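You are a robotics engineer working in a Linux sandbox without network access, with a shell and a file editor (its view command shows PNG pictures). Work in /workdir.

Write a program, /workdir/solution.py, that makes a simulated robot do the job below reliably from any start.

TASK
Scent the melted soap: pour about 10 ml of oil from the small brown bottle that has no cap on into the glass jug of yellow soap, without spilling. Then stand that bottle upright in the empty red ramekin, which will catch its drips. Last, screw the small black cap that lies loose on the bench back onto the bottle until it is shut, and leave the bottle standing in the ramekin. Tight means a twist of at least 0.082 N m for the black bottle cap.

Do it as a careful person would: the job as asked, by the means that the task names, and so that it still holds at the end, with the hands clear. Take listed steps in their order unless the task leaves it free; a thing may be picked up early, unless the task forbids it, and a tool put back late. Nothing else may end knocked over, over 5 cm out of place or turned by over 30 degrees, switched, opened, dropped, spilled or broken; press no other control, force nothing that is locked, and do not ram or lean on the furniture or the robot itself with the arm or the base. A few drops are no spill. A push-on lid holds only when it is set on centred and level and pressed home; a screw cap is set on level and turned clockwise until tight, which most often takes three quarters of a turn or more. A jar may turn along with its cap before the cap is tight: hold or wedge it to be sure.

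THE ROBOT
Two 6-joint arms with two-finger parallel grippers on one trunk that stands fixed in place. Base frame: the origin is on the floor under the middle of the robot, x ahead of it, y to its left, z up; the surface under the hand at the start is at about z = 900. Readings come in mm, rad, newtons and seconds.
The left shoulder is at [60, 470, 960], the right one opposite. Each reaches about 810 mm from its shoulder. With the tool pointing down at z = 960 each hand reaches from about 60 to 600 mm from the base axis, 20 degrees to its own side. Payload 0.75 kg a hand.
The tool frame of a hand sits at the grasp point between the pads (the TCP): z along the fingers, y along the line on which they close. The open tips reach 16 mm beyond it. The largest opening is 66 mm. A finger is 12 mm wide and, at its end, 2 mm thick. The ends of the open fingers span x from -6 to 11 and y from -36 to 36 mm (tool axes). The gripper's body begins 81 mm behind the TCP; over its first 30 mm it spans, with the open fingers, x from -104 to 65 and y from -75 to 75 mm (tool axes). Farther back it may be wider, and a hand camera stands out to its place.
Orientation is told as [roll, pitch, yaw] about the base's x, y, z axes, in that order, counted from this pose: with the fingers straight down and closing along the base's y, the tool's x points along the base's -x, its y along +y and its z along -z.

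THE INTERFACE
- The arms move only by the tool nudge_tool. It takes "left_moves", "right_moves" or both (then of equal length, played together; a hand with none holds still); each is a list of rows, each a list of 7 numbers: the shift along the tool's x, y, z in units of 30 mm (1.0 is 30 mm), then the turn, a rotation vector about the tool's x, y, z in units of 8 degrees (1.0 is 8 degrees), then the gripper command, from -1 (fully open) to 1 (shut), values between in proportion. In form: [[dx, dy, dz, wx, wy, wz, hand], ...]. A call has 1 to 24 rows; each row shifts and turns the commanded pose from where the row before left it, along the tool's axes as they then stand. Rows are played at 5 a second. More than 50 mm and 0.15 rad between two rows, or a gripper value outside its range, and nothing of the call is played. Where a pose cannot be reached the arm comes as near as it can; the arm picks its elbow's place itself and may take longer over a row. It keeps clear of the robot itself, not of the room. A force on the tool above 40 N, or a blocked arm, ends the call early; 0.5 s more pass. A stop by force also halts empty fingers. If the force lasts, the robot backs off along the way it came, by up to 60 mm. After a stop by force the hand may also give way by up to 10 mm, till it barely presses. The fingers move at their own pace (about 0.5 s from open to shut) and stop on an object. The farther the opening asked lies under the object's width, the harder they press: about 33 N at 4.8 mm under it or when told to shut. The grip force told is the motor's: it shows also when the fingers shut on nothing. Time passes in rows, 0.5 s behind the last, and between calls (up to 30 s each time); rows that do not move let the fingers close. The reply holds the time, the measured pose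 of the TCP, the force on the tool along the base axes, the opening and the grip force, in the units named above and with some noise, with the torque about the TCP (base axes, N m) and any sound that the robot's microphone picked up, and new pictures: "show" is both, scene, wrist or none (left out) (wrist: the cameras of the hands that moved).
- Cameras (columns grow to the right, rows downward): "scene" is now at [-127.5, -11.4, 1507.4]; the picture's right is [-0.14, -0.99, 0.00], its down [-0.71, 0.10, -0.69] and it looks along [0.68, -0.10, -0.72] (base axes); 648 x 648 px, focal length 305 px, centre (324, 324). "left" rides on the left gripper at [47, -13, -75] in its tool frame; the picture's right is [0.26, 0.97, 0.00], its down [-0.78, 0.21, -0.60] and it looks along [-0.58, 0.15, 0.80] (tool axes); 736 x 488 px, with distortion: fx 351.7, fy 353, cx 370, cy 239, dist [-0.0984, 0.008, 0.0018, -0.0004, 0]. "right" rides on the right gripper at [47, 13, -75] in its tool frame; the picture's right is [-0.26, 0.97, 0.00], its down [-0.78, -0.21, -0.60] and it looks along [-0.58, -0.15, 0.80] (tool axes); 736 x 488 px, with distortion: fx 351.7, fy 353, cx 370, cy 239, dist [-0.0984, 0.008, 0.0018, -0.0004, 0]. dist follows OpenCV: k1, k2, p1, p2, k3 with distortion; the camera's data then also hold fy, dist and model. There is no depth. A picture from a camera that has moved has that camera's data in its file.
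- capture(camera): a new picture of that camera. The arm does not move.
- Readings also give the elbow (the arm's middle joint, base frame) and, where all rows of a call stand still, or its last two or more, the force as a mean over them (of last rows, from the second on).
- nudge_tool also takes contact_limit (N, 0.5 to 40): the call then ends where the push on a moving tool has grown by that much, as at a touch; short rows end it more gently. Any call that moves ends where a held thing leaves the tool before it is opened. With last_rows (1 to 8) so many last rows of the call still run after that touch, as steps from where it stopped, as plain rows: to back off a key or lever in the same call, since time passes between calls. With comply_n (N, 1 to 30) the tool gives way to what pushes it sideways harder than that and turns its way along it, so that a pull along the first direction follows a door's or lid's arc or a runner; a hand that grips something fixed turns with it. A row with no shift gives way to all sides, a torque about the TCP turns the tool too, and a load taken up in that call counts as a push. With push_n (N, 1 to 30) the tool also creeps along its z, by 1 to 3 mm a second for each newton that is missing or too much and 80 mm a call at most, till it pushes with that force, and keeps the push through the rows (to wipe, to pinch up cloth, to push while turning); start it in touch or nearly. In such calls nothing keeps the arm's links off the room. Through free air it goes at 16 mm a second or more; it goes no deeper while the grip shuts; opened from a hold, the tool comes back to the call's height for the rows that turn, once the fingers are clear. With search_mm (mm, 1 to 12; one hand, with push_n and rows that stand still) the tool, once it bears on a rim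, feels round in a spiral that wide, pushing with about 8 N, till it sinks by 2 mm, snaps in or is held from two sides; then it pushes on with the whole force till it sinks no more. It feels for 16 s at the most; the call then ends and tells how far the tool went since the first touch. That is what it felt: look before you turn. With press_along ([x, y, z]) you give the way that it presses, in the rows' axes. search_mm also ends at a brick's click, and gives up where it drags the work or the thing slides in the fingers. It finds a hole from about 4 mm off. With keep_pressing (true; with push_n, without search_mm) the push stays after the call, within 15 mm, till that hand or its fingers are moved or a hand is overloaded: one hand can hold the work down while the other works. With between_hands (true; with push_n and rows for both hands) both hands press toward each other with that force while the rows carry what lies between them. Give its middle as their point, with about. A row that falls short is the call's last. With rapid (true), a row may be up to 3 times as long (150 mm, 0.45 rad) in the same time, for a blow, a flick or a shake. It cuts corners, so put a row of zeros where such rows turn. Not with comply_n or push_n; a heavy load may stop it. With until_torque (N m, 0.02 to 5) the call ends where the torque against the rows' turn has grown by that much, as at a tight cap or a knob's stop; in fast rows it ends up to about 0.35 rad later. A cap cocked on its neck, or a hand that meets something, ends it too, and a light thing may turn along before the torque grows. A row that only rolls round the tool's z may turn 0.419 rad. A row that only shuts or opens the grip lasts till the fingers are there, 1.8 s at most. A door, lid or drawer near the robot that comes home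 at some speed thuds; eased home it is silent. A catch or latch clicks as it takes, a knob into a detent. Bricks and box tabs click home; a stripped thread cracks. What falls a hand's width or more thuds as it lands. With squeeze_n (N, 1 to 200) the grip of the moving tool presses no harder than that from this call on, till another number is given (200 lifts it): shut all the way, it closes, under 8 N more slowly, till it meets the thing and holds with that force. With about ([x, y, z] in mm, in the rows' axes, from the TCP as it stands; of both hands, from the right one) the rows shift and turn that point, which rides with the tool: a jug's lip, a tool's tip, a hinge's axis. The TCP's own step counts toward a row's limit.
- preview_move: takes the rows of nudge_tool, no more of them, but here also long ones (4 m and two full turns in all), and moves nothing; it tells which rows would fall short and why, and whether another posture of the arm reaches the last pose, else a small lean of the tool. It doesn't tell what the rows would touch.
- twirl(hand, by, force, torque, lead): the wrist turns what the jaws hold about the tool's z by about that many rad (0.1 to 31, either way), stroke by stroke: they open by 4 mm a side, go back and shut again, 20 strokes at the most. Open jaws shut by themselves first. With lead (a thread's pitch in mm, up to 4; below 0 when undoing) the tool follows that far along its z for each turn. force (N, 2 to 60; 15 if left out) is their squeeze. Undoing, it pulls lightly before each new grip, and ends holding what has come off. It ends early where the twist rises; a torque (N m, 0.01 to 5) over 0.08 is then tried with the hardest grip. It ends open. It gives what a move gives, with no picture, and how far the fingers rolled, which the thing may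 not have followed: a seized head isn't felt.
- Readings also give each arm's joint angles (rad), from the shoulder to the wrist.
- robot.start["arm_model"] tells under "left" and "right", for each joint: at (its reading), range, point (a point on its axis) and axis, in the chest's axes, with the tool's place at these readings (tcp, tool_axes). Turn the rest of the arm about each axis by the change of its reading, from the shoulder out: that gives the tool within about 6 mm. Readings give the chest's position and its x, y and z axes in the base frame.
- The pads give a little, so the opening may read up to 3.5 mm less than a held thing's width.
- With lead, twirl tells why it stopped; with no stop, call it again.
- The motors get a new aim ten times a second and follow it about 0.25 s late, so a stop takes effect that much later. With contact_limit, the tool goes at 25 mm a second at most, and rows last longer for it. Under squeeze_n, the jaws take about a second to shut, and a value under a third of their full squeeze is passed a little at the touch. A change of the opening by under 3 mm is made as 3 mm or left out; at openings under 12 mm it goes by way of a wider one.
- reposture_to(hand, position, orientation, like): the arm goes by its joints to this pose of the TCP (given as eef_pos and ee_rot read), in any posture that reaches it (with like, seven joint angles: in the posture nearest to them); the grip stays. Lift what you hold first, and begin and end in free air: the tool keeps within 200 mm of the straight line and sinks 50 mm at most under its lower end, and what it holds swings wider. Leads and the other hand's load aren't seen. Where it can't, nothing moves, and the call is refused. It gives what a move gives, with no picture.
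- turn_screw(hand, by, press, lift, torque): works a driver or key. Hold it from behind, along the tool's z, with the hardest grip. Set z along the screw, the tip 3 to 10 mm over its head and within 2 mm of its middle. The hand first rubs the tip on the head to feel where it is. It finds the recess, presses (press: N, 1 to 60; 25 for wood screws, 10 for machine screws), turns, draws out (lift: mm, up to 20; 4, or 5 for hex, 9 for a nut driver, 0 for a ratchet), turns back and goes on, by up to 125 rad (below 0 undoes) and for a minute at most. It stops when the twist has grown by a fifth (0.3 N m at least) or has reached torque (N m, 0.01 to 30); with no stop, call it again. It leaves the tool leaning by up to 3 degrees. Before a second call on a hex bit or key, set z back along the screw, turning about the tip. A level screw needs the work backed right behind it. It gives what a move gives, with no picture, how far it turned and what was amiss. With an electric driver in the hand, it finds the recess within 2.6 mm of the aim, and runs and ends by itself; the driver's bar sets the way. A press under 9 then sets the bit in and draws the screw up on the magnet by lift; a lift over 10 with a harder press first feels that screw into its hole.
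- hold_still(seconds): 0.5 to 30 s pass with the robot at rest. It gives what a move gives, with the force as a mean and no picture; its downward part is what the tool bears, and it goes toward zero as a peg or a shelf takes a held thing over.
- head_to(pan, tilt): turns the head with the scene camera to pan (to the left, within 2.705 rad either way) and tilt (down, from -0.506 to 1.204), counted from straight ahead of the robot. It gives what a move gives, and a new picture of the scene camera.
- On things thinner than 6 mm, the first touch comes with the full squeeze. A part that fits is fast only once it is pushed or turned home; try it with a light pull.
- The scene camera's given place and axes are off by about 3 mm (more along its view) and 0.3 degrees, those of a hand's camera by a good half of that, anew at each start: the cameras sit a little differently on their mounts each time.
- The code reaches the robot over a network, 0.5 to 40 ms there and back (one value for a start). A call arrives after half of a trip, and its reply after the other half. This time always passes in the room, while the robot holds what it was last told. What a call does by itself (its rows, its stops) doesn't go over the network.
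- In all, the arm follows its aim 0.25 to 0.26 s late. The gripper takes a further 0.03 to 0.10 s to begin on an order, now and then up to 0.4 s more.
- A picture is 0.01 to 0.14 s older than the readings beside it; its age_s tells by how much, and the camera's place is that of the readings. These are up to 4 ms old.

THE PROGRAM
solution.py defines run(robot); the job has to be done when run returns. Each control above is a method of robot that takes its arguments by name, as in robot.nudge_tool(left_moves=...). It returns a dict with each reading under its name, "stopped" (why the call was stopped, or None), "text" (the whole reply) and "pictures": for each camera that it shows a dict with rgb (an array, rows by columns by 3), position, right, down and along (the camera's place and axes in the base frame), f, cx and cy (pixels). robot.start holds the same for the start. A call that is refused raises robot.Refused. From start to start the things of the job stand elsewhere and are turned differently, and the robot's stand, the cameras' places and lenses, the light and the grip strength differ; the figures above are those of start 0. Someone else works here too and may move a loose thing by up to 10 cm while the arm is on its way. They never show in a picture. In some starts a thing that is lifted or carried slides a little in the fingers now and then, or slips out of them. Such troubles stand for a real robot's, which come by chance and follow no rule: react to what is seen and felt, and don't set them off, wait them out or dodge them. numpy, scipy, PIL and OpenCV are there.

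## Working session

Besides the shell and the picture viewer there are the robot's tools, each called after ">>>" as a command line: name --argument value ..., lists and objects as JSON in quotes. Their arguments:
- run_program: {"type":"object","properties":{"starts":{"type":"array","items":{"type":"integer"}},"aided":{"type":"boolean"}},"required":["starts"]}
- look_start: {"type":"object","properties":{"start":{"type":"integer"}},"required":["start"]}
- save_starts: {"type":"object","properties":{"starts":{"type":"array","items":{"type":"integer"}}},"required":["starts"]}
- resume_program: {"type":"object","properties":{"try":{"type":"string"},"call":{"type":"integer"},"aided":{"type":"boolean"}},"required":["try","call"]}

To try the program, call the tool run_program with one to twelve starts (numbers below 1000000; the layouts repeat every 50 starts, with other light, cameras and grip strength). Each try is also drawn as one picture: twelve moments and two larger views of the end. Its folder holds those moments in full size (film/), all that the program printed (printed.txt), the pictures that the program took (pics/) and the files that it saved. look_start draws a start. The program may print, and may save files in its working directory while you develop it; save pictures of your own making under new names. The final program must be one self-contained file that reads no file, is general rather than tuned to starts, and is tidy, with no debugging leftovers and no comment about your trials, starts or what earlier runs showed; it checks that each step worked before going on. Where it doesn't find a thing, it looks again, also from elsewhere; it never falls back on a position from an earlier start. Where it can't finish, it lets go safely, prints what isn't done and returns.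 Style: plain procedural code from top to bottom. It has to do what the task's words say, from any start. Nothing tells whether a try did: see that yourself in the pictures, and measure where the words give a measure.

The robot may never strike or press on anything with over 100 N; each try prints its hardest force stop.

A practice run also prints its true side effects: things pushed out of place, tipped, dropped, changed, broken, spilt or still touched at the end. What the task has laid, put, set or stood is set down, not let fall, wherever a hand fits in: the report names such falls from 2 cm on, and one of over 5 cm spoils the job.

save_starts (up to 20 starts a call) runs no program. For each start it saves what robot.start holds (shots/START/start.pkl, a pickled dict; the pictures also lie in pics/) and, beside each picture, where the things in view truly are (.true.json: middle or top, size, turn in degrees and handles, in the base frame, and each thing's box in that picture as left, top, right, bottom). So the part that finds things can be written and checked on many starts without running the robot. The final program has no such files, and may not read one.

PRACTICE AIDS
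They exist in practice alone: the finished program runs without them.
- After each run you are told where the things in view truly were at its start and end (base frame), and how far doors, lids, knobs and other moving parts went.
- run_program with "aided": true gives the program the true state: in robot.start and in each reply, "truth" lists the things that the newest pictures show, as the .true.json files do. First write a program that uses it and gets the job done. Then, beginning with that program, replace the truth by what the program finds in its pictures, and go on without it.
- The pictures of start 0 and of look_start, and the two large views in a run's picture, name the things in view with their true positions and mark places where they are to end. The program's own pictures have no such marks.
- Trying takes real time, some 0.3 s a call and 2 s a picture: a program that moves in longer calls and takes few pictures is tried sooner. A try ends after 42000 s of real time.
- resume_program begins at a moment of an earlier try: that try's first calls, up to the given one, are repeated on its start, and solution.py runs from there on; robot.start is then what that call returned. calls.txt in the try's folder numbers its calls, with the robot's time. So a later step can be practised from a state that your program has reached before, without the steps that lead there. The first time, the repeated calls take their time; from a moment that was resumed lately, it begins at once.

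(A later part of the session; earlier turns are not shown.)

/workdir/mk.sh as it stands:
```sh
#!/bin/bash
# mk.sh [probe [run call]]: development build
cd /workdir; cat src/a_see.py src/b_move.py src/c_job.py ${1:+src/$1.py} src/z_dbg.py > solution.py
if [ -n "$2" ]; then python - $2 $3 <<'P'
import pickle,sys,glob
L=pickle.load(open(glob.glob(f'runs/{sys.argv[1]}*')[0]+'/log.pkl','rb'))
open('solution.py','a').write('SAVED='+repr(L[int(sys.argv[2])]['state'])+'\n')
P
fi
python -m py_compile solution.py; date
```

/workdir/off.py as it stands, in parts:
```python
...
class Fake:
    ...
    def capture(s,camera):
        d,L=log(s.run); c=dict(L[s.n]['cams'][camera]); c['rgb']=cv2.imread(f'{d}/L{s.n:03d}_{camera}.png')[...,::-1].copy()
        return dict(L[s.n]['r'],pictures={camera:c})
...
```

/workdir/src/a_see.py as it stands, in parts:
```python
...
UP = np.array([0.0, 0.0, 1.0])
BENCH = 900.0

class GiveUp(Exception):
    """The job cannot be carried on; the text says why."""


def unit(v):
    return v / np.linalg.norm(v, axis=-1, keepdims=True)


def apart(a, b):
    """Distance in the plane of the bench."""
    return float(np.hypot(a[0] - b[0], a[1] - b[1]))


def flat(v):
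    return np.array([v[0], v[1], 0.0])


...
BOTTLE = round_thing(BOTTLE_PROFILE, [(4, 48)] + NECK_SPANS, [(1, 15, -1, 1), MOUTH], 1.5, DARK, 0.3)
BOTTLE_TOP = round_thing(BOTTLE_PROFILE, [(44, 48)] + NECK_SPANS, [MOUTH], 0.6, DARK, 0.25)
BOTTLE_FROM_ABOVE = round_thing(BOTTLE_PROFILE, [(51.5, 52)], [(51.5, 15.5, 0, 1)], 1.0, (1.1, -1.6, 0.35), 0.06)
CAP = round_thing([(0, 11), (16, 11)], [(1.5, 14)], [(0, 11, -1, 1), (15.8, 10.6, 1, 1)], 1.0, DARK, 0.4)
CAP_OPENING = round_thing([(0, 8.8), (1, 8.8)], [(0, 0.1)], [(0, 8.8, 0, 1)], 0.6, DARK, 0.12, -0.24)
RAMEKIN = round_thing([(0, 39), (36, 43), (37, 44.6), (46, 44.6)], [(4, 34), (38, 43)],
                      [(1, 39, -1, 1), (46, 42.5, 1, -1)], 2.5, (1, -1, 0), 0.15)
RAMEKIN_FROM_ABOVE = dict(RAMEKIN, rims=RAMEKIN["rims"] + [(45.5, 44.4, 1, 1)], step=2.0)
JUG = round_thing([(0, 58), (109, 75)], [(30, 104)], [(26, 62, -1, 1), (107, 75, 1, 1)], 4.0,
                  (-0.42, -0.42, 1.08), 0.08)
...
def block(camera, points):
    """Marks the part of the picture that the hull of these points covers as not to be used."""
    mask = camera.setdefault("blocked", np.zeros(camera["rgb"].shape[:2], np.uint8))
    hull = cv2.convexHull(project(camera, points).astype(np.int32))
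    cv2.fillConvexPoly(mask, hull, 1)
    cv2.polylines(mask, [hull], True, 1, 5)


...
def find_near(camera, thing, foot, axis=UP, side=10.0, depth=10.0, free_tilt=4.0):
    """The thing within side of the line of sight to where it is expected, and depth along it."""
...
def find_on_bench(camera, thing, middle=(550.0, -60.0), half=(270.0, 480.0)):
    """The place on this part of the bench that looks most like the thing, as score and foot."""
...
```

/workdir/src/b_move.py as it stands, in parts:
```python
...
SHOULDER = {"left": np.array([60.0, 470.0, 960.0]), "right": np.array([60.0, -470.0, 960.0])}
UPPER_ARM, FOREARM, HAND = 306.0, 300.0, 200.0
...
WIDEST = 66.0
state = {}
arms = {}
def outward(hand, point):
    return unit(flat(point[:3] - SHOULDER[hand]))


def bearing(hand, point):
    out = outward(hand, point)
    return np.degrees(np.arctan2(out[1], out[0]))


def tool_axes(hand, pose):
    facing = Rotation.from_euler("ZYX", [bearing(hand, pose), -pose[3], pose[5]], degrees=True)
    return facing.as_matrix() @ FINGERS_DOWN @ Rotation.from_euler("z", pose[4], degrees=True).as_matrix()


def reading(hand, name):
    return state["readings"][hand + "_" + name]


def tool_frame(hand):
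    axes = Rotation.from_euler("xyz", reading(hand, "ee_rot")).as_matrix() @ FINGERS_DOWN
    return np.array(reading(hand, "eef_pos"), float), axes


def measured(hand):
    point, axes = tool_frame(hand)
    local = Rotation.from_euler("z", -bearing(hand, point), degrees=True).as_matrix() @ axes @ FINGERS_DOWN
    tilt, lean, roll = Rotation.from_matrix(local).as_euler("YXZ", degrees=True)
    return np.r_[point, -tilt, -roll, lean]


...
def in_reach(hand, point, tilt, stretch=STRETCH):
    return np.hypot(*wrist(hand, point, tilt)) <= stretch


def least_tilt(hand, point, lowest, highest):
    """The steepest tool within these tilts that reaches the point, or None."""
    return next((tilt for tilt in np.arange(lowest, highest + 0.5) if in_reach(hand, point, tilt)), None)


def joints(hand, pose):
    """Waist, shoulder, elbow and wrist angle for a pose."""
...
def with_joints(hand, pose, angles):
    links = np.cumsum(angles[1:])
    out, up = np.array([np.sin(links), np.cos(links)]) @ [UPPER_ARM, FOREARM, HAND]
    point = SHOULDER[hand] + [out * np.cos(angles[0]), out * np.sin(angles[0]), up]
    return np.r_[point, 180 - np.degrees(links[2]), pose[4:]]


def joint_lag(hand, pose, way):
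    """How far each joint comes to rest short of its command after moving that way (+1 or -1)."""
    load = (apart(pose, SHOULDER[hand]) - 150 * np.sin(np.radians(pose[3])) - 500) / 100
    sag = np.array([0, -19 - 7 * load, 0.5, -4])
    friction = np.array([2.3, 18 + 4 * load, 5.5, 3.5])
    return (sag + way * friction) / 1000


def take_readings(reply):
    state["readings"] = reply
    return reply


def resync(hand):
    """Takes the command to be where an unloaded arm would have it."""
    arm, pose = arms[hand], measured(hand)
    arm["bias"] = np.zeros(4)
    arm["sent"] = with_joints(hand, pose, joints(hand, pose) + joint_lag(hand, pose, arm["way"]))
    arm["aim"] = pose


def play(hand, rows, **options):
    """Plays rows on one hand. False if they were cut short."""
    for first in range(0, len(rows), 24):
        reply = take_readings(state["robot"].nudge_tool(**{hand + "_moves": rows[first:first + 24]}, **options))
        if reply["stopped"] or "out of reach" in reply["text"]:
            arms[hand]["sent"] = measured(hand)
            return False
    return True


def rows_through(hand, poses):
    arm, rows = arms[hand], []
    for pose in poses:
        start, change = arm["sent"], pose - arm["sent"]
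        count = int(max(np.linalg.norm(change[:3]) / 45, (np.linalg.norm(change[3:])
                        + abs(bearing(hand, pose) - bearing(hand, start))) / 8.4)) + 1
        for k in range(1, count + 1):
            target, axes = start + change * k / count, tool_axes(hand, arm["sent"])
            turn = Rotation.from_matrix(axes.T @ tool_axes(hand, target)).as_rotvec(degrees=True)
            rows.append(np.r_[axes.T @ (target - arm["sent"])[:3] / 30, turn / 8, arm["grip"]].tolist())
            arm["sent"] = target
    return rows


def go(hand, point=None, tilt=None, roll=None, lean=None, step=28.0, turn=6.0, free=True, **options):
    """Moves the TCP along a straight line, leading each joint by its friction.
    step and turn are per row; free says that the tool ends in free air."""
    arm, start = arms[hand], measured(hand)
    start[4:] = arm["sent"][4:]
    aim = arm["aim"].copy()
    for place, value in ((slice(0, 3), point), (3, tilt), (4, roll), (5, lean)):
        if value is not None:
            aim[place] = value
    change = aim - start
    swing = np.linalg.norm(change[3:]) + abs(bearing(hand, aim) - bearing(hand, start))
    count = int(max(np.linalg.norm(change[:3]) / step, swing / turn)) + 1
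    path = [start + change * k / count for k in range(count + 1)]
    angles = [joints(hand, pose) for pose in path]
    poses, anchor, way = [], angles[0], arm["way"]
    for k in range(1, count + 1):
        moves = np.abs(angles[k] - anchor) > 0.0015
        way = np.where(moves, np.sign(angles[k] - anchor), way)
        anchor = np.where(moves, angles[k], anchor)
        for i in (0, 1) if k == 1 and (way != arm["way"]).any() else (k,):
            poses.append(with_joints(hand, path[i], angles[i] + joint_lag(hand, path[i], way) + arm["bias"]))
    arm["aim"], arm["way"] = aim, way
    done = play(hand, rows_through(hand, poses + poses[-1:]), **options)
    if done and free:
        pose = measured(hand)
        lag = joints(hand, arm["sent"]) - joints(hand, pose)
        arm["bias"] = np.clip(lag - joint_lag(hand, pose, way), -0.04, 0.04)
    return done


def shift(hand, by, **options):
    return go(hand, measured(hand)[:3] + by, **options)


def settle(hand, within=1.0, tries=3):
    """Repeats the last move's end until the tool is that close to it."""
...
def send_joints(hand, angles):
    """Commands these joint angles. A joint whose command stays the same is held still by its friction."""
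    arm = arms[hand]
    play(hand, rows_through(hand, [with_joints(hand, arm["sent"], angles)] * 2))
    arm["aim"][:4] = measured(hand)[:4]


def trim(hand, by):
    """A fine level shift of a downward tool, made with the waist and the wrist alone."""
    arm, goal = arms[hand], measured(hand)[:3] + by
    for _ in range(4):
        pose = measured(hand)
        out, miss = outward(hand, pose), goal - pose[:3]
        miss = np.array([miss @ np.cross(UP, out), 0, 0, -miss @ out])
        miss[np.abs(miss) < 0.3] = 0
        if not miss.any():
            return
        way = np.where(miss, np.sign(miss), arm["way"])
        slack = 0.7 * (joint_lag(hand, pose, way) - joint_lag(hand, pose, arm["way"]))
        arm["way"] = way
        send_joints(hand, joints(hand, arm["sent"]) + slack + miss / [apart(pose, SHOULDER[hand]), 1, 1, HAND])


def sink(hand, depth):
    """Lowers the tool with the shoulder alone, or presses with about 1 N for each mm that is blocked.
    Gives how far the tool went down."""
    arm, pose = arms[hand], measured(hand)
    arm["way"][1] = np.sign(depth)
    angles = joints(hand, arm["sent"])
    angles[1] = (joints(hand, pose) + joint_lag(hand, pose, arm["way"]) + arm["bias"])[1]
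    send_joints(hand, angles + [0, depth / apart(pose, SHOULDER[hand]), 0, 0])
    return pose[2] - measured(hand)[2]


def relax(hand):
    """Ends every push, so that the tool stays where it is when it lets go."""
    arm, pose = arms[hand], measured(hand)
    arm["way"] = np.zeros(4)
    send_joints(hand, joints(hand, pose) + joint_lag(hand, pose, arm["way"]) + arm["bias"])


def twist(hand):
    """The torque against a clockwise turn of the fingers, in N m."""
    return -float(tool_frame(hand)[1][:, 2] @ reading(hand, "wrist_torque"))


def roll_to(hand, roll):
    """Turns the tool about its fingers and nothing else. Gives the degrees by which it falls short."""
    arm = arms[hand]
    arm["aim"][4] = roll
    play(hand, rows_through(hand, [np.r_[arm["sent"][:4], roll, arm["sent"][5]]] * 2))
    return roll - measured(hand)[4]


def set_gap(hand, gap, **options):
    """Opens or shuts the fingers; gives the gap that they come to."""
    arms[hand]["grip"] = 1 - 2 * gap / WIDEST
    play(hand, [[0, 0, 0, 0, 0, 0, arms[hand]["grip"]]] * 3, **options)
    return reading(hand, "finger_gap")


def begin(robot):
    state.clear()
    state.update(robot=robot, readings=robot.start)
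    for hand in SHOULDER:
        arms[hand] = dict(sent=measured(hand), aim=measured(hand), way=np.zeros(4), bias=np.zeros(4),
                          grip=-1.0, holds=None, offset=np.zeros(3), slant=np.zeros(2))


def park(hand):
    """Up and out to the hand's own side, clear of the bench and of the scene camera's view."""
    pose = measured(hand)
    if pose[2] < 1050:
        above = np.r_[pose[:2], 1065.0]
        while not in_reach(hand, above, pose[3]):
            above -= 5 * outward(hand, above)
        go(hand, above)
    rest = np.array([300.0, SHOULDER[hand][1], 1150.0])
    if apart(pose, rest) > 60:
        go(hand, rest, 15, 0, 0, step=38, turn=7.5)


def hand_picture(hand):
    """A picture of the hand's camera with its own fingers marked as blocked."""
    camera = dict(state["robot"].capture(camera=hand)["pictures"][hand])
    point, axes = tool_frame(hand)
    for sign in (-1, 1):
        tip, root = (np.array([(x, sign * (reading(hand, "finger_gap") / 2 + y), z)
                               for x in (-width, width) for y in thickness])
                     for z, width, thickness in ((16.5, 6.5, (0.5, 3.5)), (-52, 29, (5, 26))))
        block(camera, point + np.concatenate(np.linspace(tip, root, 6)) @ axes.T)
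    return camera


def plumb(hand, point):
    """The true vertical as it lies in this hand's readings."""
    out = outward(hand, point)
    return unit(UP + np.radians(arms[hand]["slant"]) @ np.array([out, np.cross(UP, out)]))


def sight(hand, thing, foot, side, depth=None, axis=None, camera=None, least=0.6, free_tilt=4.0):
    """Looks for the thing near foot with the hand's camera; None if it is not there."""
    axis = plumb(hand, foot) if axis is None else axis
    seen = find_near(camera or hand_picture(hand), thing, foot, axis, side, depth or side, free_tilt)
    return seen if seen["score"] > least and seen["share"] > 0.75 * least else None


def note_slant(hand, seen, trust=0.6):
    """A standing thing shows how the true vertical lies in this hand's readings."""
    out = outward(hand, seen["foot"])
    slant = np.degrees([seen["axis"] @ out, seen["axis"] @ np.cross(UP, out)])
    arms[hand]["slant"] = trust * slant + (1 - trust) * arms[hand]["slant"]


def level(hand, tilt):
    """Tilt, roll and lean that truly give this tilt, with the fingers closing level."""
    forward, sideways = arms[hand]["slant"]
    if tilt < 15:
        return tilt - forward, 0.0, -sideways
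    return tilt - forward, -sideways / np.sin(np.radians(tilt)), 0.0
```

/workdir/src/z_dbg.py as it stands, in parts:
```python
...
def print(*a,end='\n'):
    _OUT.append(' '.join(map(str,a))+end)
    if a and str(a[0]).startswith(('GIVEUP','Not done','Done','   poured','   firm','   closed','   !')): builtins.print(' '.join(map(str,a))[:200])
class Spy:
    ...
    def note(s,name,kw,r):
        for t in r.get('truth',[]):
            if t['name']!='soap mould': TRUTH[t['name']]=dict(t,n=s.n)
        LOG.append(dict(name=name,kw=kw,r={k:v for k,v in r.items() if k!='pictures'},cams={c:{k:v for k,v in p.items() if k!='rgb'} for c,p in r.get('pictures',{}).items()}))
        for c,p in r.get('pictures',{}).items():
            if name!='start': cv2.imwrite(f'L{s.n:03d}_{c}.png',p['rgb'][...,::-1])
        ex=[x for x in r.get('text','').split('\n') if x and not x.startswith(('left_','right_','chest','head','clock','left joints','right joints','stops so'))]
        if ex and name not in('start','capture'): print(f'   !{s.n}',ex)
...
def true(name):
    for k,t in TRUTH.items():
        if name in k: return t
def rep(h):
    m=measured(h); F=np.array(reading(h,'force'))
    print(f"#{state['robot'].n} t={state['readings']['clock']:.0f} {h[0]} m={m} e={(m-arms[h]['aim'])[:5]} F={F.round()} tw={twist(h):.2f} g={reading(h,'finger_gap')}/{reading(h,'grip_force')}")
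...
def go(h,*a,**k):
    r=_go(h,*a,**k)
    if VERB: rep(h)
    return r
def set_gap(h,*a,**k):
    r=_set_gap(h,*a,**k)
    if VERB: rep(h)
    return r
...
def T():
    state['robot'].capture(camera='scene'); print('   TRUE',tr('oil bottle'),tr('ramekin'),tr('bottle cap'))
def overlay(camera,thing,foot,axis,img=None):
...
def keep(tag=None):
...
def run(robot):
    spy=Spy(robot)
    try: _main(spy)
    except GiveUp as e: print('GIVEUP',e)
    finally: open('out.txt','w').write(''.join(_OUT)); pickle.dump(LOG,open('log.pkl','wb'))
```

```bash
cd /workdir && python - <<'E'
s=open('src/a_see.py').read()
s=s.replace('''class GiveUp(Exception):''','''class Miss(Exception):
    """A step has not worked this time; the text says why."""


class GiveUp(Exception):''')
s=s.replace("[(0, 8.8), (1, 8.8)], [(0, 0.1)], [(0, 8.8, 0, 1)]","[(0, 8.5), (1, 8.5)], [(0, 0.1)], [(0, 8.5, 0, 1)]")
open('src/a_see.py','w').write(s)

s=open('src/b_move.py').read()
def swap(s,start,end,new):
    a=s.index(start); b=s.index(end,a+1) if end else len(s); return s[:a]+new+s[b:]
s=s.replace("friction = np.array([2.3, 18 + 4 * load, 5.5, 3.5])","friction = np.array([2.8, 20 + 4 * load, 7, 4])")
s=s.replace('''    state["readings"] = reply
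''','''    state.update(readings=reply, scene=reply["pictures"].get("scene"))
''')
s=swap(s,'def play(','def rows_through','''def play(hand, rows):
    """Plays rows on one hand; it is a miss if they are stopped."""
    fell_short = False
    for first in range(0, len(rows), 24):
        reply = take_readings(state["robot"].nudge_tool(**{hand + "_moves": rows[first:first + 24]}))
        fell_short = fell_short or "out of reach" in reply["text"]
        if reply["stopped"]:
            arms[hand].update(sent=measured(hand), aim=measured(hand), bias=np.zeros(4))
            raise Miss(reply["stopped"])
    if fell_short:
        resync(hand)


def wait(seconds):
    take_readings(state["robot"].hold_still(seconds=seconds))


''')
s=s.replace('''    arm["sent"] = with_joints(hand, pose, joints(hand, pose) + joint_lag(hand, pose, arm["way"]))
    arm["aim"] = pose
''','''    arm["sent"] = with_joints(hand, pose, joints(hand, pose) + joint_lag(hand, pose, arm["way"]))
''')
s=s.replace("step=28.0, turn=6.0, free=True, **options):","step=28.0, turn=6.0, free=True):")
s=s.replace('''    done = play(hand, rows_through(hand, poses + poses[-1:]), **options)
    if done and free:''','''    play(hand, rows_through(hand, poses + poses[-1:]))
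    if free:''').replace("    return done\n","")
s=swap(s,'def trim(','def sink','''def trim(hand, by, tries=4):
    """A fine shift across the fingers, made with the waist and the wrist alone."""
    arm, goal = arms[hand], measured(hand)[:3] + by
    for _ in range(tries):
        pose = measured(hand)
        across = tool_axes(hand, np.r_[pose[:4], 0, 0]).T @ (goal - pose[:3])
        miss = np.array([across[1], 0, 0, across[0]])
        miss[np.abs(miss) < 0.3] = 0
        if not miss.any():
            return
        way = np.where(miss, np.sign(miss), arm["way"])
        slack = 0.55 * (joint_lag(hand, pose, way) - joint_lag(hand, pose, arm["way"]))
        arm["way"] = way
        send_joints(hand, joints(hand, arm["sent"]) + slack + miss / [apart(pose, SHOULDER[hand]), 1, 1, HAND])


''')
s=s.replace('''def relax(hand):''','''def lower(hand, most):
    """Lowers the tool till it is blocked (True) or has gone down that far (False)."""
    floor = measured(hand)[2] - most
    while measured(hand)[2] > floor:
        if sink(hand, 6) < 1.5 and sink(hand, 10) < 1.5:
            return True
    return False


def relax(hand):''')
s=swap(s,'def roll_to','def set_gap','''def roll_to(hand, roll):
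    """Turns the tool about its fingers and nothing else."""
    arm = arms[hand]
    arm["aim"][4] = roll
    play(hand, rows_through(hand, [np.r_[arm["sent"][:4], roll, arm["sent"][5]]] * 2))


''')
s=s.replace("def set_gap(hand, gap, **options):","def set_gap(hand, gap):").replace('''arms[hand]["grip"]]] * 3, **options)''','''arms[hand]["grip"]]] * 3)''')
s=s.replace("state.update(robot=robot, readings=robot.start)","state.update(robot=robot, places={})\n    take_readings(robot.start)")
s=swap(s,'def park(','def hand_picture','''def park(hand, tilt=15):
    """Up and out to the hand's own side, clear of the bench and of the scene camera's view."""
    pose = measured(hand)
    if pose[2] < 1050:
        back = outward(hand, pose) * (pose[3] > 15)
        for rise, step in ((30 * UP - 20 * back, 10), ((1065 - pose[2]) * UP - 70 * back, 24)):
            above = pose[:3] + rise
            while not in_reach(hand, above, pose[3]):
                above -= 3 * outward(hand, above)
            go(hand, above, step=step)
    rest = np.array([300.0, SHOULDER[hand][1], 1150.0])
    if apart(pose, rest) > 60:
        go(hand, rest, tilt, 0, 0, step=38, turn=7.5)


''')
s=swap(s,'def sight(','def note_slant','''def sight(hand, thing, foot, side, depth=None, axis=None, camera=None, least=0.6, free_tilt=4.0):
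    """Looks for the thing near foot with the hand's camera; None if it is not there."""
    axis = plumb(hand, foot) if axis is None else axis
    seen = find_near(camera or hand_picture(hand), thing, foot, axis, side, depth or side, free_tilt)
    return seen if seen["score"] > least and seen["share"] > 0.75 * least else None


''')
open('src/b_move.py','w').write(s)
E
cat > src/c_job.py <<'E'


# ---------------------------------------------------------------- finding, holding and letting go

RAMEKIN_FLOOR, RAMEKIN_TOP, RAMEKIN_WALL = 8.0, 46.0, 42.0
BOTTLE_HEIGHT, GRIP_HEIGHT, JUG_TOP = 78.6, 44.0, 109.0
BOTTLE_GAP, CAP_GAP = 31.0, 21.3
# For the scene camera: outline, least score, and the radius that the thing takes up on the bench.
ON_BENCH = {"open bottle": (BOTTLE, 0.8, 20), "jug": (JUG, 0.65, 100),
            "ramekin": (RAMEKIN, 0.6, 60), "loose cap": (CAP, 0.86, 30)}


def need(result, otherwise):
    if not result:
        raise Miss(otherwise)
    return result


def scene_picture():
    if state["scene"] is None:
        state["scene"] = state["robot"].capture(camera="scene")["pictures"]["scene"]
    return state["scene"]


def locate(name):
    """Where the scene camera sees the thing; it parks open hands and turns the head to look again."""
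    thing, least, _ = ON_BENCH[name]
    pan, tilt = state["robot"].start["head pan, tilt"]
    for swing in (0, -0.3, 0.3, 0, None):
        score, foot = find_on_bench(scene_picture(), thing)
        if score > least:
            state["places"][name] = foot
            return foot
        if swing is not None:
            for hand in arms:
                if arms[hand]["grip"] < 1:
                    park(hand)
            take_readings(state["robot"].head_to(pan=pan + swing, tilt=tilt))
    raise GiveUp("the " + name + " is nowhere to be seen")


def free_spot(hand, distance, angle, name):
    """A place for the named thing at that distance from the shoulder, near that bearing and clear of the others."""
    angles = np.radians(angle + np.array([0, 4, -4, 8, -8, 12, -12, 16, -16]))
    spots = [np.r_[SHOULDER[hand][:2] + distance * np.array([np.cos(a), np.sin(a)]), BENCH] for a in angles]
    others = [(place, ON_BENCH[other][2]) for other, place in state["places"].items() if other != name]
    return max(spots, key=lambda spot: min([110] + [apart(spot, place) - radius for place, radius in others]))


def in_tool(hand, seen):
    point, axes = tool_frame(hand)
    return dict(foot=axes.T @ (seen["foot"] - point), axis=axes.T @ seen["axis"])


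def in_base(hand, held):
    point, axes = tool_frame(hand)
    return dict(foot=point + axes @ held["foot"], axis=axes @ held["axis"])


def carried_foot(hand):
    return in_base(hand, arms[hand]["holds"])["foot"]


def carrying_tilt(hand):
    """The tool's tilt at which what it carries is upright."""
    axis = arms[hand]["holds"]["axis"]
    return np.degrees(np.arctan2(-axis[0], -axis[2]))


def block_round(camera, thing, radius, low, high):
    """Blocks what a cylinder on the thing's axis covers."""
    across = unit(np.cross(thing["axis"], thing["foot"] - camera["position"]))
    angle = np.linspace(0, 2 * np.pi, 24)[:, None]
    ring = thing["foot"] + radius * (np.cos(angle) * across + np.sin(angle) * np.cross(thing["axis"], across))
    block(camera, np.r_[ring + low * thing["axis"], ring + high * thing["axis"]])


def sight_held(hand, thing, held):
    """Where the thing now lies in the fingers, since it may slide; None if it is not seen there."""
    was, camera = in_base(hand, held), hand_picture(hand)
    for side, free_tilt in ((4, 4), (12, 15)):
        seen = sight(hand, thing, was["foot"], side, axis=was["axis"], camera=camera, least=0.5, free_tilt=free_tilt)
        if seen:
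            return in_tool(hand, seen)
    return None


def lift(hand, thing, seen, gap):
    """Shuts the fingers on the thing, lifts it just off the bench and checks that it came along."""
    held = in_tool(hand, seen)
    need(abs(set_gap(hand, 0) - gap) < 2.5, "the fingers did not shut on it")
    arms[hand]["holds"] = held
    shift(hand, 13 * UP, step=7)
    arms[hand]["holds"] = sight_held(hand, thing, held) or held
    need(abs(reading(hand, "finger_gap") - gap) < 4, "it did not stay in the fingers")


def withdraw(hand):
    """Takes the hand up and away. It lets go first, unless it carries something."""
    arm = arms[hand]
    if reading(hand, "finger_gap") < 10:
        arm["holds"] = None
    if arm["grip"] == 1 and not arm["holds"]:
        relax(hand)
        set_gap(hand, max(reading(hand, "finger_gap") + 13, 18))
    park(hand, carrying_tilt(hand) if arm["holds"] else 15)


def put_down(hand, foot):
    """Sets what the hand carries down on foot, coming from above, and lets go."""
    go(hand, None, *level(hand, carrying_tilt(hand)))
    for _ in range(3):
        if apart(foot, carried_foot(hand)) > 4:
            shift(hand, flat(foot - carried_foot(hand)), step=20)
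    shift(hand, foot + 11 * UP - carried_foot(hand), step=12)
    need(lower(hand, 30), "nothing was felt under what the hand carries")
    arms[hand]["holds"] = None
    withdraw(hand)


def persist(step, *args):
    """Does a step; after a miss it takes the hands away and begins that step anew."""
    for tries_left in (3, 2, 1, 0):
        try:
            return step(*args)
        except Miss as miss:
            print('   !miss', step.__name__, miss)
            if not tries_left:
                raise GiveUp(str(miss))
            withdraw("right")
            withdraw("left")


# ---------------------------------------------------------------- the bottle and the oil

ML_PER_DEGREE = 1.07
DOSE = 10.0


def take_bottle():
    """Picks the bottle up with the hand that is nearer to it and to the jug. Gives that hand."""
    withdraw("right")
    withdraw("left")
    jug, place = locate("jug"), locate("open bottle")
    hand = min(arms, key=lambda side: max(apart(jug, SHOULDER[side]) - 50, apart(place, SHOULDER[side])))
    tilt, out = least_tilt(hand, place + GRIP_HEIGHT * UP, 47, 62) or 62, outward(hand, place)
    foot = place + arms[hand]["offset"]
    set_gap(hand, WIDEST)
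    go(hand, foot - 105 * out + 150 * UP, *level(hand, tilt))
    go(hand, foot - 105 * out + 105 * UP)
    seen = need(sight(hand, BOTTLE, foot, 44, 32), "the bottle is not where it was seen")
    for back, height, side in ((56, 72, 16), (24, 52, 8), (3, GRIP_HEIGHT, 6)):
        note_slant(hand, seen)
        go(hand, seen["foot"] + height * seen["axis"] - back * out, *level(hand, tilt), step=16)
        if height == GRIP_HEIGHT:
            settle(hand, 1.5, 2)
        seen = need(sight(hand, BOTTLE, seen["foot"], side), "the bottle was lost from sight")
    arms[hand]["offset"] = seen["foot"] - place
    lift(hand, BOTTLE, seen, BOTTLE_GAP)
    del state["places"]["open bottle"]
    return hand


def held_bottle(hand):
    """Looks how the bottle lies in the fingers now."""
    if not arms[hand]["holds"]:
        raise GiveUp("the bottle slipped out of the fingers")
    arms[hand]["holds"] = need(sight_held(hand, BOTTLE, arms[hand]["holds"]), "the bottle is not seen in the fingers")
    return arms[hand]["holds"]


def bottle_tilt(hand, pose):
    return np.degrees(np.arccos(tool_axes(hand, pose) @ arms[hand]["holds"]["axis"] @ plumb(hand, pose)))


def roll_for(hand, pose, tilt):
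    """The roll that tilts the bottle so far, with the camera coming out on top."""
    rolls = np.arange(0.0, 166.0) * (1 if hand == "right" else -1)
    tilts = [bottle_tilt(hand, np.r_[pose[:4], roll, pose[5]]) for roll in rolls]
    return np.interp(tilt, np.maximum.accumulate(tilts), rolls)


def tip_to(hand, tilt):
    roll_to(hand, roll_for(hand, measured(hand), tilt))


def pouring_pose(hand, jug):
    """The pose in which the tipped bottle's mouth is over the near half of the jug."""
    held, foot = held_bottle(hand), jug + arms[hand]["offset"]
    pose = np.r_[foot + (JUG_TOP + 55) * UP, level(hand, 70)[0], 0, 0]
    pose[4] = roll_for(hand, pose, 85)
    mouth = flat(tool_axes(hand, pose) @ (held["foot"] + BOTTLE_HEIGHT * held["axis"]))
    pose[:3] -= 20 * outward(hand, foot) + mouth
    for _ in range(5):
        if in_reach(hand, pose, pose[3]):
            return pose
        pose[:3] -= 5 * outward(hand, foot)
    raise GiveUp("the jug is out of reach")


def over_jug(hand):
    """Brings the bottle over the jug and checks that the jug is still there."""
    withdraw(hand)
    jug = locate("jug")
    pose = pouring_pose(hand, jug)
    go(hand, pose[:3] + 25 * UP - 70 * outward(hand, pose), pose[3])
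    go(hand, pose[:3], step=16)
    _, now = find_on_bench(scene_picture(), JUG, jug, (90, 90))
    need(apart(now, jug) < 20, "the jug is not where it was seen")


def oil_runs(hand):
    """Whether oil leaves the bottle: only then do pictures of a still hand differ under its mouth."""
    pictures = []
    for pause in (0, 0.15, 0.3):
        time.sleep(pause)
        pictures.append(hand_picture(hand))
    camera, bottle = pictures[-1], in_base(hand, arms[hand]["holds"])
    block_round(camera, bottle, 17.2, 0, 53)
    block_round(camera, bottle, 9.2, 50, BOTTLE_HEIGHT - 0.3)
    below = dict(camera, blocked=np.zeros_like(camera["blocked"]))
    block_round(below, dict(foot=bottle["foot"] + (BOTTLE_HEIGHT - 3) * bottle["axis"], axis=-UP), 15, 0, 60)
    zone = (below["blocked"] > 0) & (camera["blocked"] == 0)
    images = [np.log(cv2.GaussianBlur(picture["rgb"].astype(np.float32), (0, 0), 1.2) + 40) for picture in pictures]
    images = [image - np.median(image[zone], 0) for image in images]
    brightest = np.max([cv2.erode(image, None) for image in images], 0)
    darkest = np.min([cv2.dilate(image, None) for image in images], 0)
    print('   stir', state['robot'].n, round(bottle_tilt(hand, measured(hand)), 1), (brightest - darkest)[zone].max().round(3))
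    return (brightest - darkest)[zone].max() > 0.04


def pour(hand):
    """Tips the bottle till the oil is seen to run, then on by the angle that lets out the dose."""
    held_bottle(hand)
    tip_to(hand, 55)
    held_bottle(hand)
    for tilt in np.arange(72.0, 100.0, 1.5):
        tip_to(hand, tilt)
        if oil_runs(hand):
            break
    else:
        tip_to(hand, 40)
        raise GiveUp("no oil was seen to leave the bottle")
    first = bottle_tilt(hand, measured(hand))
    for share in (0.35, 0.7, 1.0):
        tip_to(hand, first + share * DOSE / ML_PER_DEGREE)
        wait(2)
    wait(5)
    print('   poured', first, bottle_tilt(hand, measured(hand)))
    tip_to(hand, 45)
    wait(2)
    shift(hand, 20 * UP - 25 * outward(hand, measured(hand)), roll=0, step=12, turn=5)
    withdraw(hand)


def stand_bottle(hand, slider):
    """Stands the bottle in the ramekin, a little toward the hand that will hold it there
    and away from the side on which the slider takes the wall."""
    if hand != slider:
        bring_ramekin(slider)
    place = locate("ramekin")
    foot = place + arms[hand]["offset"]
    view = foot - 48 * outward(hand, place) + 50 * pinch_side(hand, place) + 130 * UP
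    go(hand, view, *level(hand, least_tilt(hand, view, 22, 55) or 55))
    camera = hand_picture(hand)
    block_round(camera, in_base(hand, held_bottle(hand)), 17.5, 0, BOTTLE_HEIGHT)
    seen = need(sight(hand, RAMEKIN_FROM_ABOVE, foot, 30, 24, camera=camera, least=0.5, free_tilt=1),
                "the ramekin is not where it was seen")
    foot = seen["foot"] + 70 * flat(seen["axis"]) - 7 * outward("left", place) - 4 * pinch_side(slider, place)
    go(hand, foot - 12 * outward(hand, place) + 112 * UP, *level(hand, carrying_tilt(hand)), step=16)
    held_bottle(hand)
    put_down(hand, foot + RAMEKIN_FLOOR * UP)


# ---------------------------------------------------------------- the ramekin
# The right hand turns the cap with its fingers straight down while the left one holds the bottle.
# They can do that only near the middle of the bench's edge, so the ramekin is slid there and back.

def pinch_side(hand, place):
    return np.cross(UP, outward(hand, place)) * (1 if hand == "left" else -1)


def pinch_ramekin(hand, place, tilt):
    """Takes the ramekin by its wall. Gives its middle as this hand reads it."""
    out = outward(hand, place)
    foot = place + arms[hand]["offset"]
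    set_gap(hand, 40)
    go(hand, foot - 95 * out + 160 * UP, *level(hand, tilt))
    go(hand, foot - 95 * out + 115 * UP)
    foot = need(sight(hand, RAMEKIN, foot, 44, 32, least=0.45, free_tilt=2),
                "the ramekin is not where it was seen")["foot"]
    set_gap(hand, 18)
    for back, height, side in ((50, 88, 14), (14, 66, 8)):
        wall = foot + RAMEKIN_WALL * pinch_side(hand, foot)
        go(hand, wall - back * outward(hand, wall) + height * UP, step=16)
        foot = need(sight(hand, RAMEKIN, foot, side, least=0.4, free_tilt=2), "the ramekin was lost from sight")["foot"]
    wall = foot + RAMEKIN_WALL * pinch_side(hand, wall)
    go(hand, wall + (RAMEKIN_TOP - 1) * UP - 7 * outward(hand, wall), step=10)
    settle(hand, 1.5, 1)
    arms[hand]["offset"] = foot - place
    need(1.5 < set_gap(hand, 0) < 11, "the fingers did not shut on the ramekin's wall")
    return foot


def slide_ramekin(hand, goal):
    """Slides the ramekin over the bench to the goal."""
    place = locate("ramekin")
    if apart(place, goal) < 20:
        return
    tilt = max(least_tilt(hand, spot + 50 * UP, 42, 65) or 65 for spot in (place, goal))
    foot = pinch_ramekin(hand, place, tilt)
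    pinch = wall = measured(hand)[:3]
    for _ in range(3):
        turned = Rotation.from_euler("z", bearing(hand, wall) - bearing(hand, pinch), degrees=True)
        wall = foot + goal - place + turned.apply(pinch - foot)
    go(hand, wall, step=12, free=False)
    lower(hand, 15)
    withdraw(hand)
    need(apart(locate("ramekin"), goal) < 20, "the ramekin did not come along")


def bring_ramekin(hand):
    place = locate("ramekin")
    if not 440 < apart(place, SHOULDER["right"]) < 508 or apart(place, SHOULDER["left"]) > 730:
        locate("loose cap")
        persist(slide_ramekin, hand, free_spot("right", 483, 51, "ramekin"))


# ---------------------------------------------------------------- the cap

THREAD_PITCH = 2.6
TIGHT = 0.16


def pick_up_cap(hand, place, tilt):
    """Grips the cap by its upper half and lifts it."""
    foot, out = place + arms[hand]["offset"], outward(hand, place)
    back, rise = -np.sin(np.radians(tilt)) * out, np.cos(np.radians(tilt))
    set_gap(hand, 46)
    go(hand, foot + 70 * (back + rise * UP) + 70 * UP - 30 * out, max(tilt, 10), 0, 0)
    go(hand, foot + 65 * (back + rise * UP) + 10 * UP - 10 * out, *level(hand, tilt))
    seen = need(sight(hand, CAP, foot, 44, 24, least=0.7), "the cap is not where it was seen")
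    for distance, side in ((36, 12), (22, 6), (12, 4)):
        go(hand, seen["foot"] + (10 + distance * rise) * seen["axis"] + distance * back, *level(hand, tilt), step=side + 2)
        if distance < 20:
            settle(hand)
        seen = need(sight(hand, CAP, seen["foot"], side), "the cap was lost from sight")
        if distance > 20:
            note_slant(hand, seen)
    arms[hand]["offset"] = seen["foot"] + 22 * flat(seen["axis"]) - place
    lift(hand, CAP, seen, CAP_GAP)


def fetch_cap(hand):
    """Moves the cap nearer if fingers that point straight down do not reach it."""
    if not arms[hand]["holds"]:
        place = locate("loose cap")
        if apart(place, SHOULDER[hand]) < 535:
            return
        pick_up_cap(hand, place, least_tilt(hand, place + 25 * UP, 25, 55) or 55)
    put_down(hand, free_spot(hand, 460, 28, "loose cap") + arms[hand]["offset"])


def steady_bottle(hand, place):
    """Grips the bottle just over the ramekin's rim, with the hand nearly level. Gives its pose in the tool."""
    out = outward(hand, place)
    foot = place + arms[hand]["offset"] + RAMEKIN_FLOOR * UP
    set_gap(hand, 54)
    go(hand, foot - 120 * out + 150 * UP, *level(hand, 55))
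    go(hand, foot - 90 * out + 90 * UP)
    seen = need(sight(hand, BOTTLE_TOP, foot, 36, 24), "the bottle is not seen standing in the ramekin")
    for back, height, tilt, side in ((60, 66, 68, 12), (26, 55, 75, 10), (8, 49.5, 75, 4)):
        note_slant(hand, seen)
        go(hand, seen["foot"] + height * seen["axis"] - back * out, *level(hand, tilt), step=12)
        seen = need(sight(hand, BOTTLE_TOP, seen["foot"], side, least=0.5), "the bottle was lost from sight")
    trim(hand, seen["foot"] + height * seen["axis"] - back * out - measured(hand)[:3], 3)
    held = in_tool(hand, seen)
    need(abs(set_gap(hand, 0) - BOTTLE_GAP) < 2.5, "the fingers did not shut on the standing bottle")
    return need(sight_held(hand, BOTTLE_TOP, held), "the bottle's neck is not seen")


def bring_cap(hand, place, roll):
    """Brings the carried cap over the bottle's mouth by the hand's own camera."""
    foot = place + arms[hand]["offset"] + RAMEKIN_FLOOR * UP
    go(hand, SHOULDER[hand] + 450 * outward(hand, measured(hand)) + 100 * UP, roll=roll, turn=7.5)
    go(hand, foot + 146 * UP - 8 * tool_frame(hand)[1][:, 0])
    arms[hand]["holds"] = need(sight_held(hand, CAP, arms[hand]["holds"]) or arms[hand]["holds"], "")
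    for gap, side in ((28, 36), (13, 8)):
        seen = need(sight(hand, BOTTLE_FROM_ABOVE, foot, side, 0.7 * side, least=0.5, free_tilt=0.5),
                    "the bottle is not seen from above")
        foot = seen["foot"]
        shift(hand, foot + (BOTTLE_HEIGHT + gap) * seen["axis"] - carried_foot(hand), step=10)


def sight_mouth(hand, holder, bottle):
    """The holder's camera sees the bottle's mouth and the opening of the cap over it. Gives where that puts
    the mouth in the readings of the cap's hand, and the line of sight, along which that is less sure."""
    camera, bottle = hand_picture(holder), in_base(holder, bottle)
    block_round(camera, bottle, 8.3, 60, BOTTLE_HEIGHT)
    mouth = bottle["foot"] + BOTTLE_HEIGHT * bottle["axis"]
    seen = need(sight(holder, CAP_OPENING, mouth + 12 * UP, 12, 16, bottle["axis"], camera, 0.9, 3),
                "the cap's opening is not seen over the neck")
    straighten = Rotation.from_rotvec(np.cross(plumb(holder, mouth), UP))
    return carried_foot(hand) + straighten.apply(mouth - seen["foot"]), straighten.apply(unit(mouth - camera["position"]))


def set_cap_on(hand, holder, bottle):
    """Centres the cap over the neck and lets it sink on. Where it meets the rim instead,
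    the height of that touch tells how far along the line of sight the mouth lies."""
    farther, roll = 0.0, arms[hand]["sent"][4]
    for attempt in range(6):
        aside = 0.8 * (attempt > 1) * np.array([np.cos(1.6 * attempt), np.sin(1.6 * attempt), 0])
        for _ in range(3):
            mouth, line = sight_mouth(hand, holder, bottle)
            mouth = mouth + farther * line
            miss = mouth + aside - carried_foot(hand)
            miss = flat(miss) + 0.07 * miss[2] * outward(hand, mouth)
            print('   hover', miss, round(carried_foot(hand)[2] - mouth[2], 1), rel())
            trim(hand, 0.9 * miss)
            if np.linalg.norm(miss) < 1.2:
                break
        need(lower(hand, carried_foot(hand)[2] - mouth[2] + 15), "the cap went past the neck")
        height = carried_foot(hand)[2] - mouth[2]
        print('   sunk', attempt, round(height, 1)); T()
        if height > -4.5:
            farther += height / line[2]
            mouth = mouth + height / line[2] * line
            sink(hand, 5)
            trim(hand, flat(mouth - carried_foot(hand)), 1)
            roll_to(hand, roll - 30)
            roll_to(hand, roll)
            print('   sunk wiggled', carried_foot(hand) - mouth)
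        if carried_foot(hand)[2] < mouth[2] - 4.5:
            return
        sink(hand, -13)
    raise Miss("the cap does not sink onto the neck")


def steady_twist(hand):
    """The twist as a mean of several readings."""
    twists = [twist(hand)]
    for _ in range(3):
        wait(0.5)
        twists.append(twist(hand))
    return np.mean(twists)


def regrip_cap(hand, point, roll):
    """Lets go of the cap on the neck, turns back and grips it again with the tool at that point."""
    set_gap(hand, 31)
    roll_to(hand, roll)
    for _ in range(4):
        high = measured(hand)[2] - point[2]
        if -2.5 < high < 1.2:
            break
        send_joints(hand, joints(hand, arms[hand]["sent"]) + [0, high / 500 if high > 0 else -0.016, 0, 0])
    if apart(point, measured(hand)) > 1.2:
        trim(hand, flat(point - measured(hand)[:3]), 3)
    need(abs(set_gap(hand, 0) - CAP_GAP) < 2, "the fingers lost the cap on the neck")


def screw_down(hand):
    """Turns the cap clockwise in quarter turns till the twist has grown by TIGHT."""
    middle = arms[hand]["sent"][4]
    roll, turned, free = middle - 45, 0.0, []
    relax(hand)
    sink(hand, 6)
    roll_to(hand, roll)
    seat = measured(hand)[:3]
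    arms[hand]["holds"] = None
    while turned < 900:
        if roll > middle + 40:
            if turned < 120:
                sink(hand, 0.1)
            roll = middle - 45
            regrip_cap(hand, seat - THREAD_PITCH * turned / 360 * UP, roll)
            print('   regrip', turned, (measured(hand)[:3] - seat).round(1), np.round(free[-6:], 2).tolist()); T()
        step = 6 if len(free) > 3 and twist(hand) > np.median(free) + 0.05 else 15
        roll, turned = roll + step, turned + step
        roll_to(hand, roll)
        if len(free) > 3 and twist(hand) > np.median(free) + TIGHT - 0.04:
            firm = steady_twist(hand)
            print('   firm', turned, round(firm, 3), round(np.median(free), 3))
            if firm > np.median(free) + TIGHT:
                roll_to(hand, roll - 1)
                set_gap(hand, 31)
                roll_to(hand, middle)
                return
        free.append(twist(hand))
    raise GiveUp("the cap does not come tight")


def cap_bottle(hand, holder, slider):
    """Puts the cap on the neck while the holder steadies the bottle. Gives the bottle's pose in the holder."""
    persist(fetch_cap, hand)
    bring_ramekin(slider)
    place = locate("ramekin")
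    bottle = steady_bottle(holder, place)
    T(); keep((place, bottle))
    cap = locate("loose cap")
    need(apart(cap, SHOULDER[hand]) < 545, "the cap is out of reach")
    pick_up_cap(hand, cap, 0)
    bring_cap(hand, place, bearing(hand, place) - bearing(holder, place))
    keep((place, bottle))
    set_cap_on(hand, holder, bottle)
    keep((place, bottle))
    return bottle


def run(robot):
    begin(robot)
    pourer = persist(take_bottle)
    persist(over_jug, pourer)
    keep(pourer)
    pour(pourer)
    home = locate("ramekin")
    slider = "left" if apart(home, SHOULDER["left"]) < 725 else "right"
    keep((pourer, slider, home))
    persist(stand_bottle, pourer, slider)
    T(); keep((pourer, slider, home))
    bottle = persist(cap_bottle, "right", "left", slider)
    screw_down("right")
    withdraw("right")
    b = in_base("left", bottle); s = sight("left", CAP, b["foot"] + 66 * b["axis"], 6, axis=b["axis"], least=0)
    print('   closed', s["foot"] - b["foot"] - BOTTLE_HEIGHT * b["axis"], rel())
    withdraw("left")
    keep((pourer, slider, home))
    persist(slide_ramekin, slider, home)
    T()
E
python - <<'E'
s=open('/workdir/src/z_dbg.py').read()
s=s.replace("    state['robot'].capture(camera='scene'); print(","    scene_picture(); print(")
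s=s.replace("def rep(h):",'''def rel():
    b,c=true('oil bottle'),true('bottle cap'); return f"true {np.array(c['centre'])-b['centre']-[0,0,47.3]} t{b['tilt']}/{c['tilt']} dyaw{(c['yaw']-b['yaw']+180)%360-180:.0f}"
def rep(h):''')
s=s.replace("if t['name']!='soap mould':","if t['centre'][0]<830 and t['name']!='soap mould':")
s=s.replace("except GiveUp as e:","except (GiveUp,Miss) as e:")
open('/workdir/src/z_dbg.py','w').write(s)
E
cat > src/nopour.py <<'E'
def over_jug(hand): withdraw(hand)
def pour(hand): pass
E
./mk.sh nopour
```

```text
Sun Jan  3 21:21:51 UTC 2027
```

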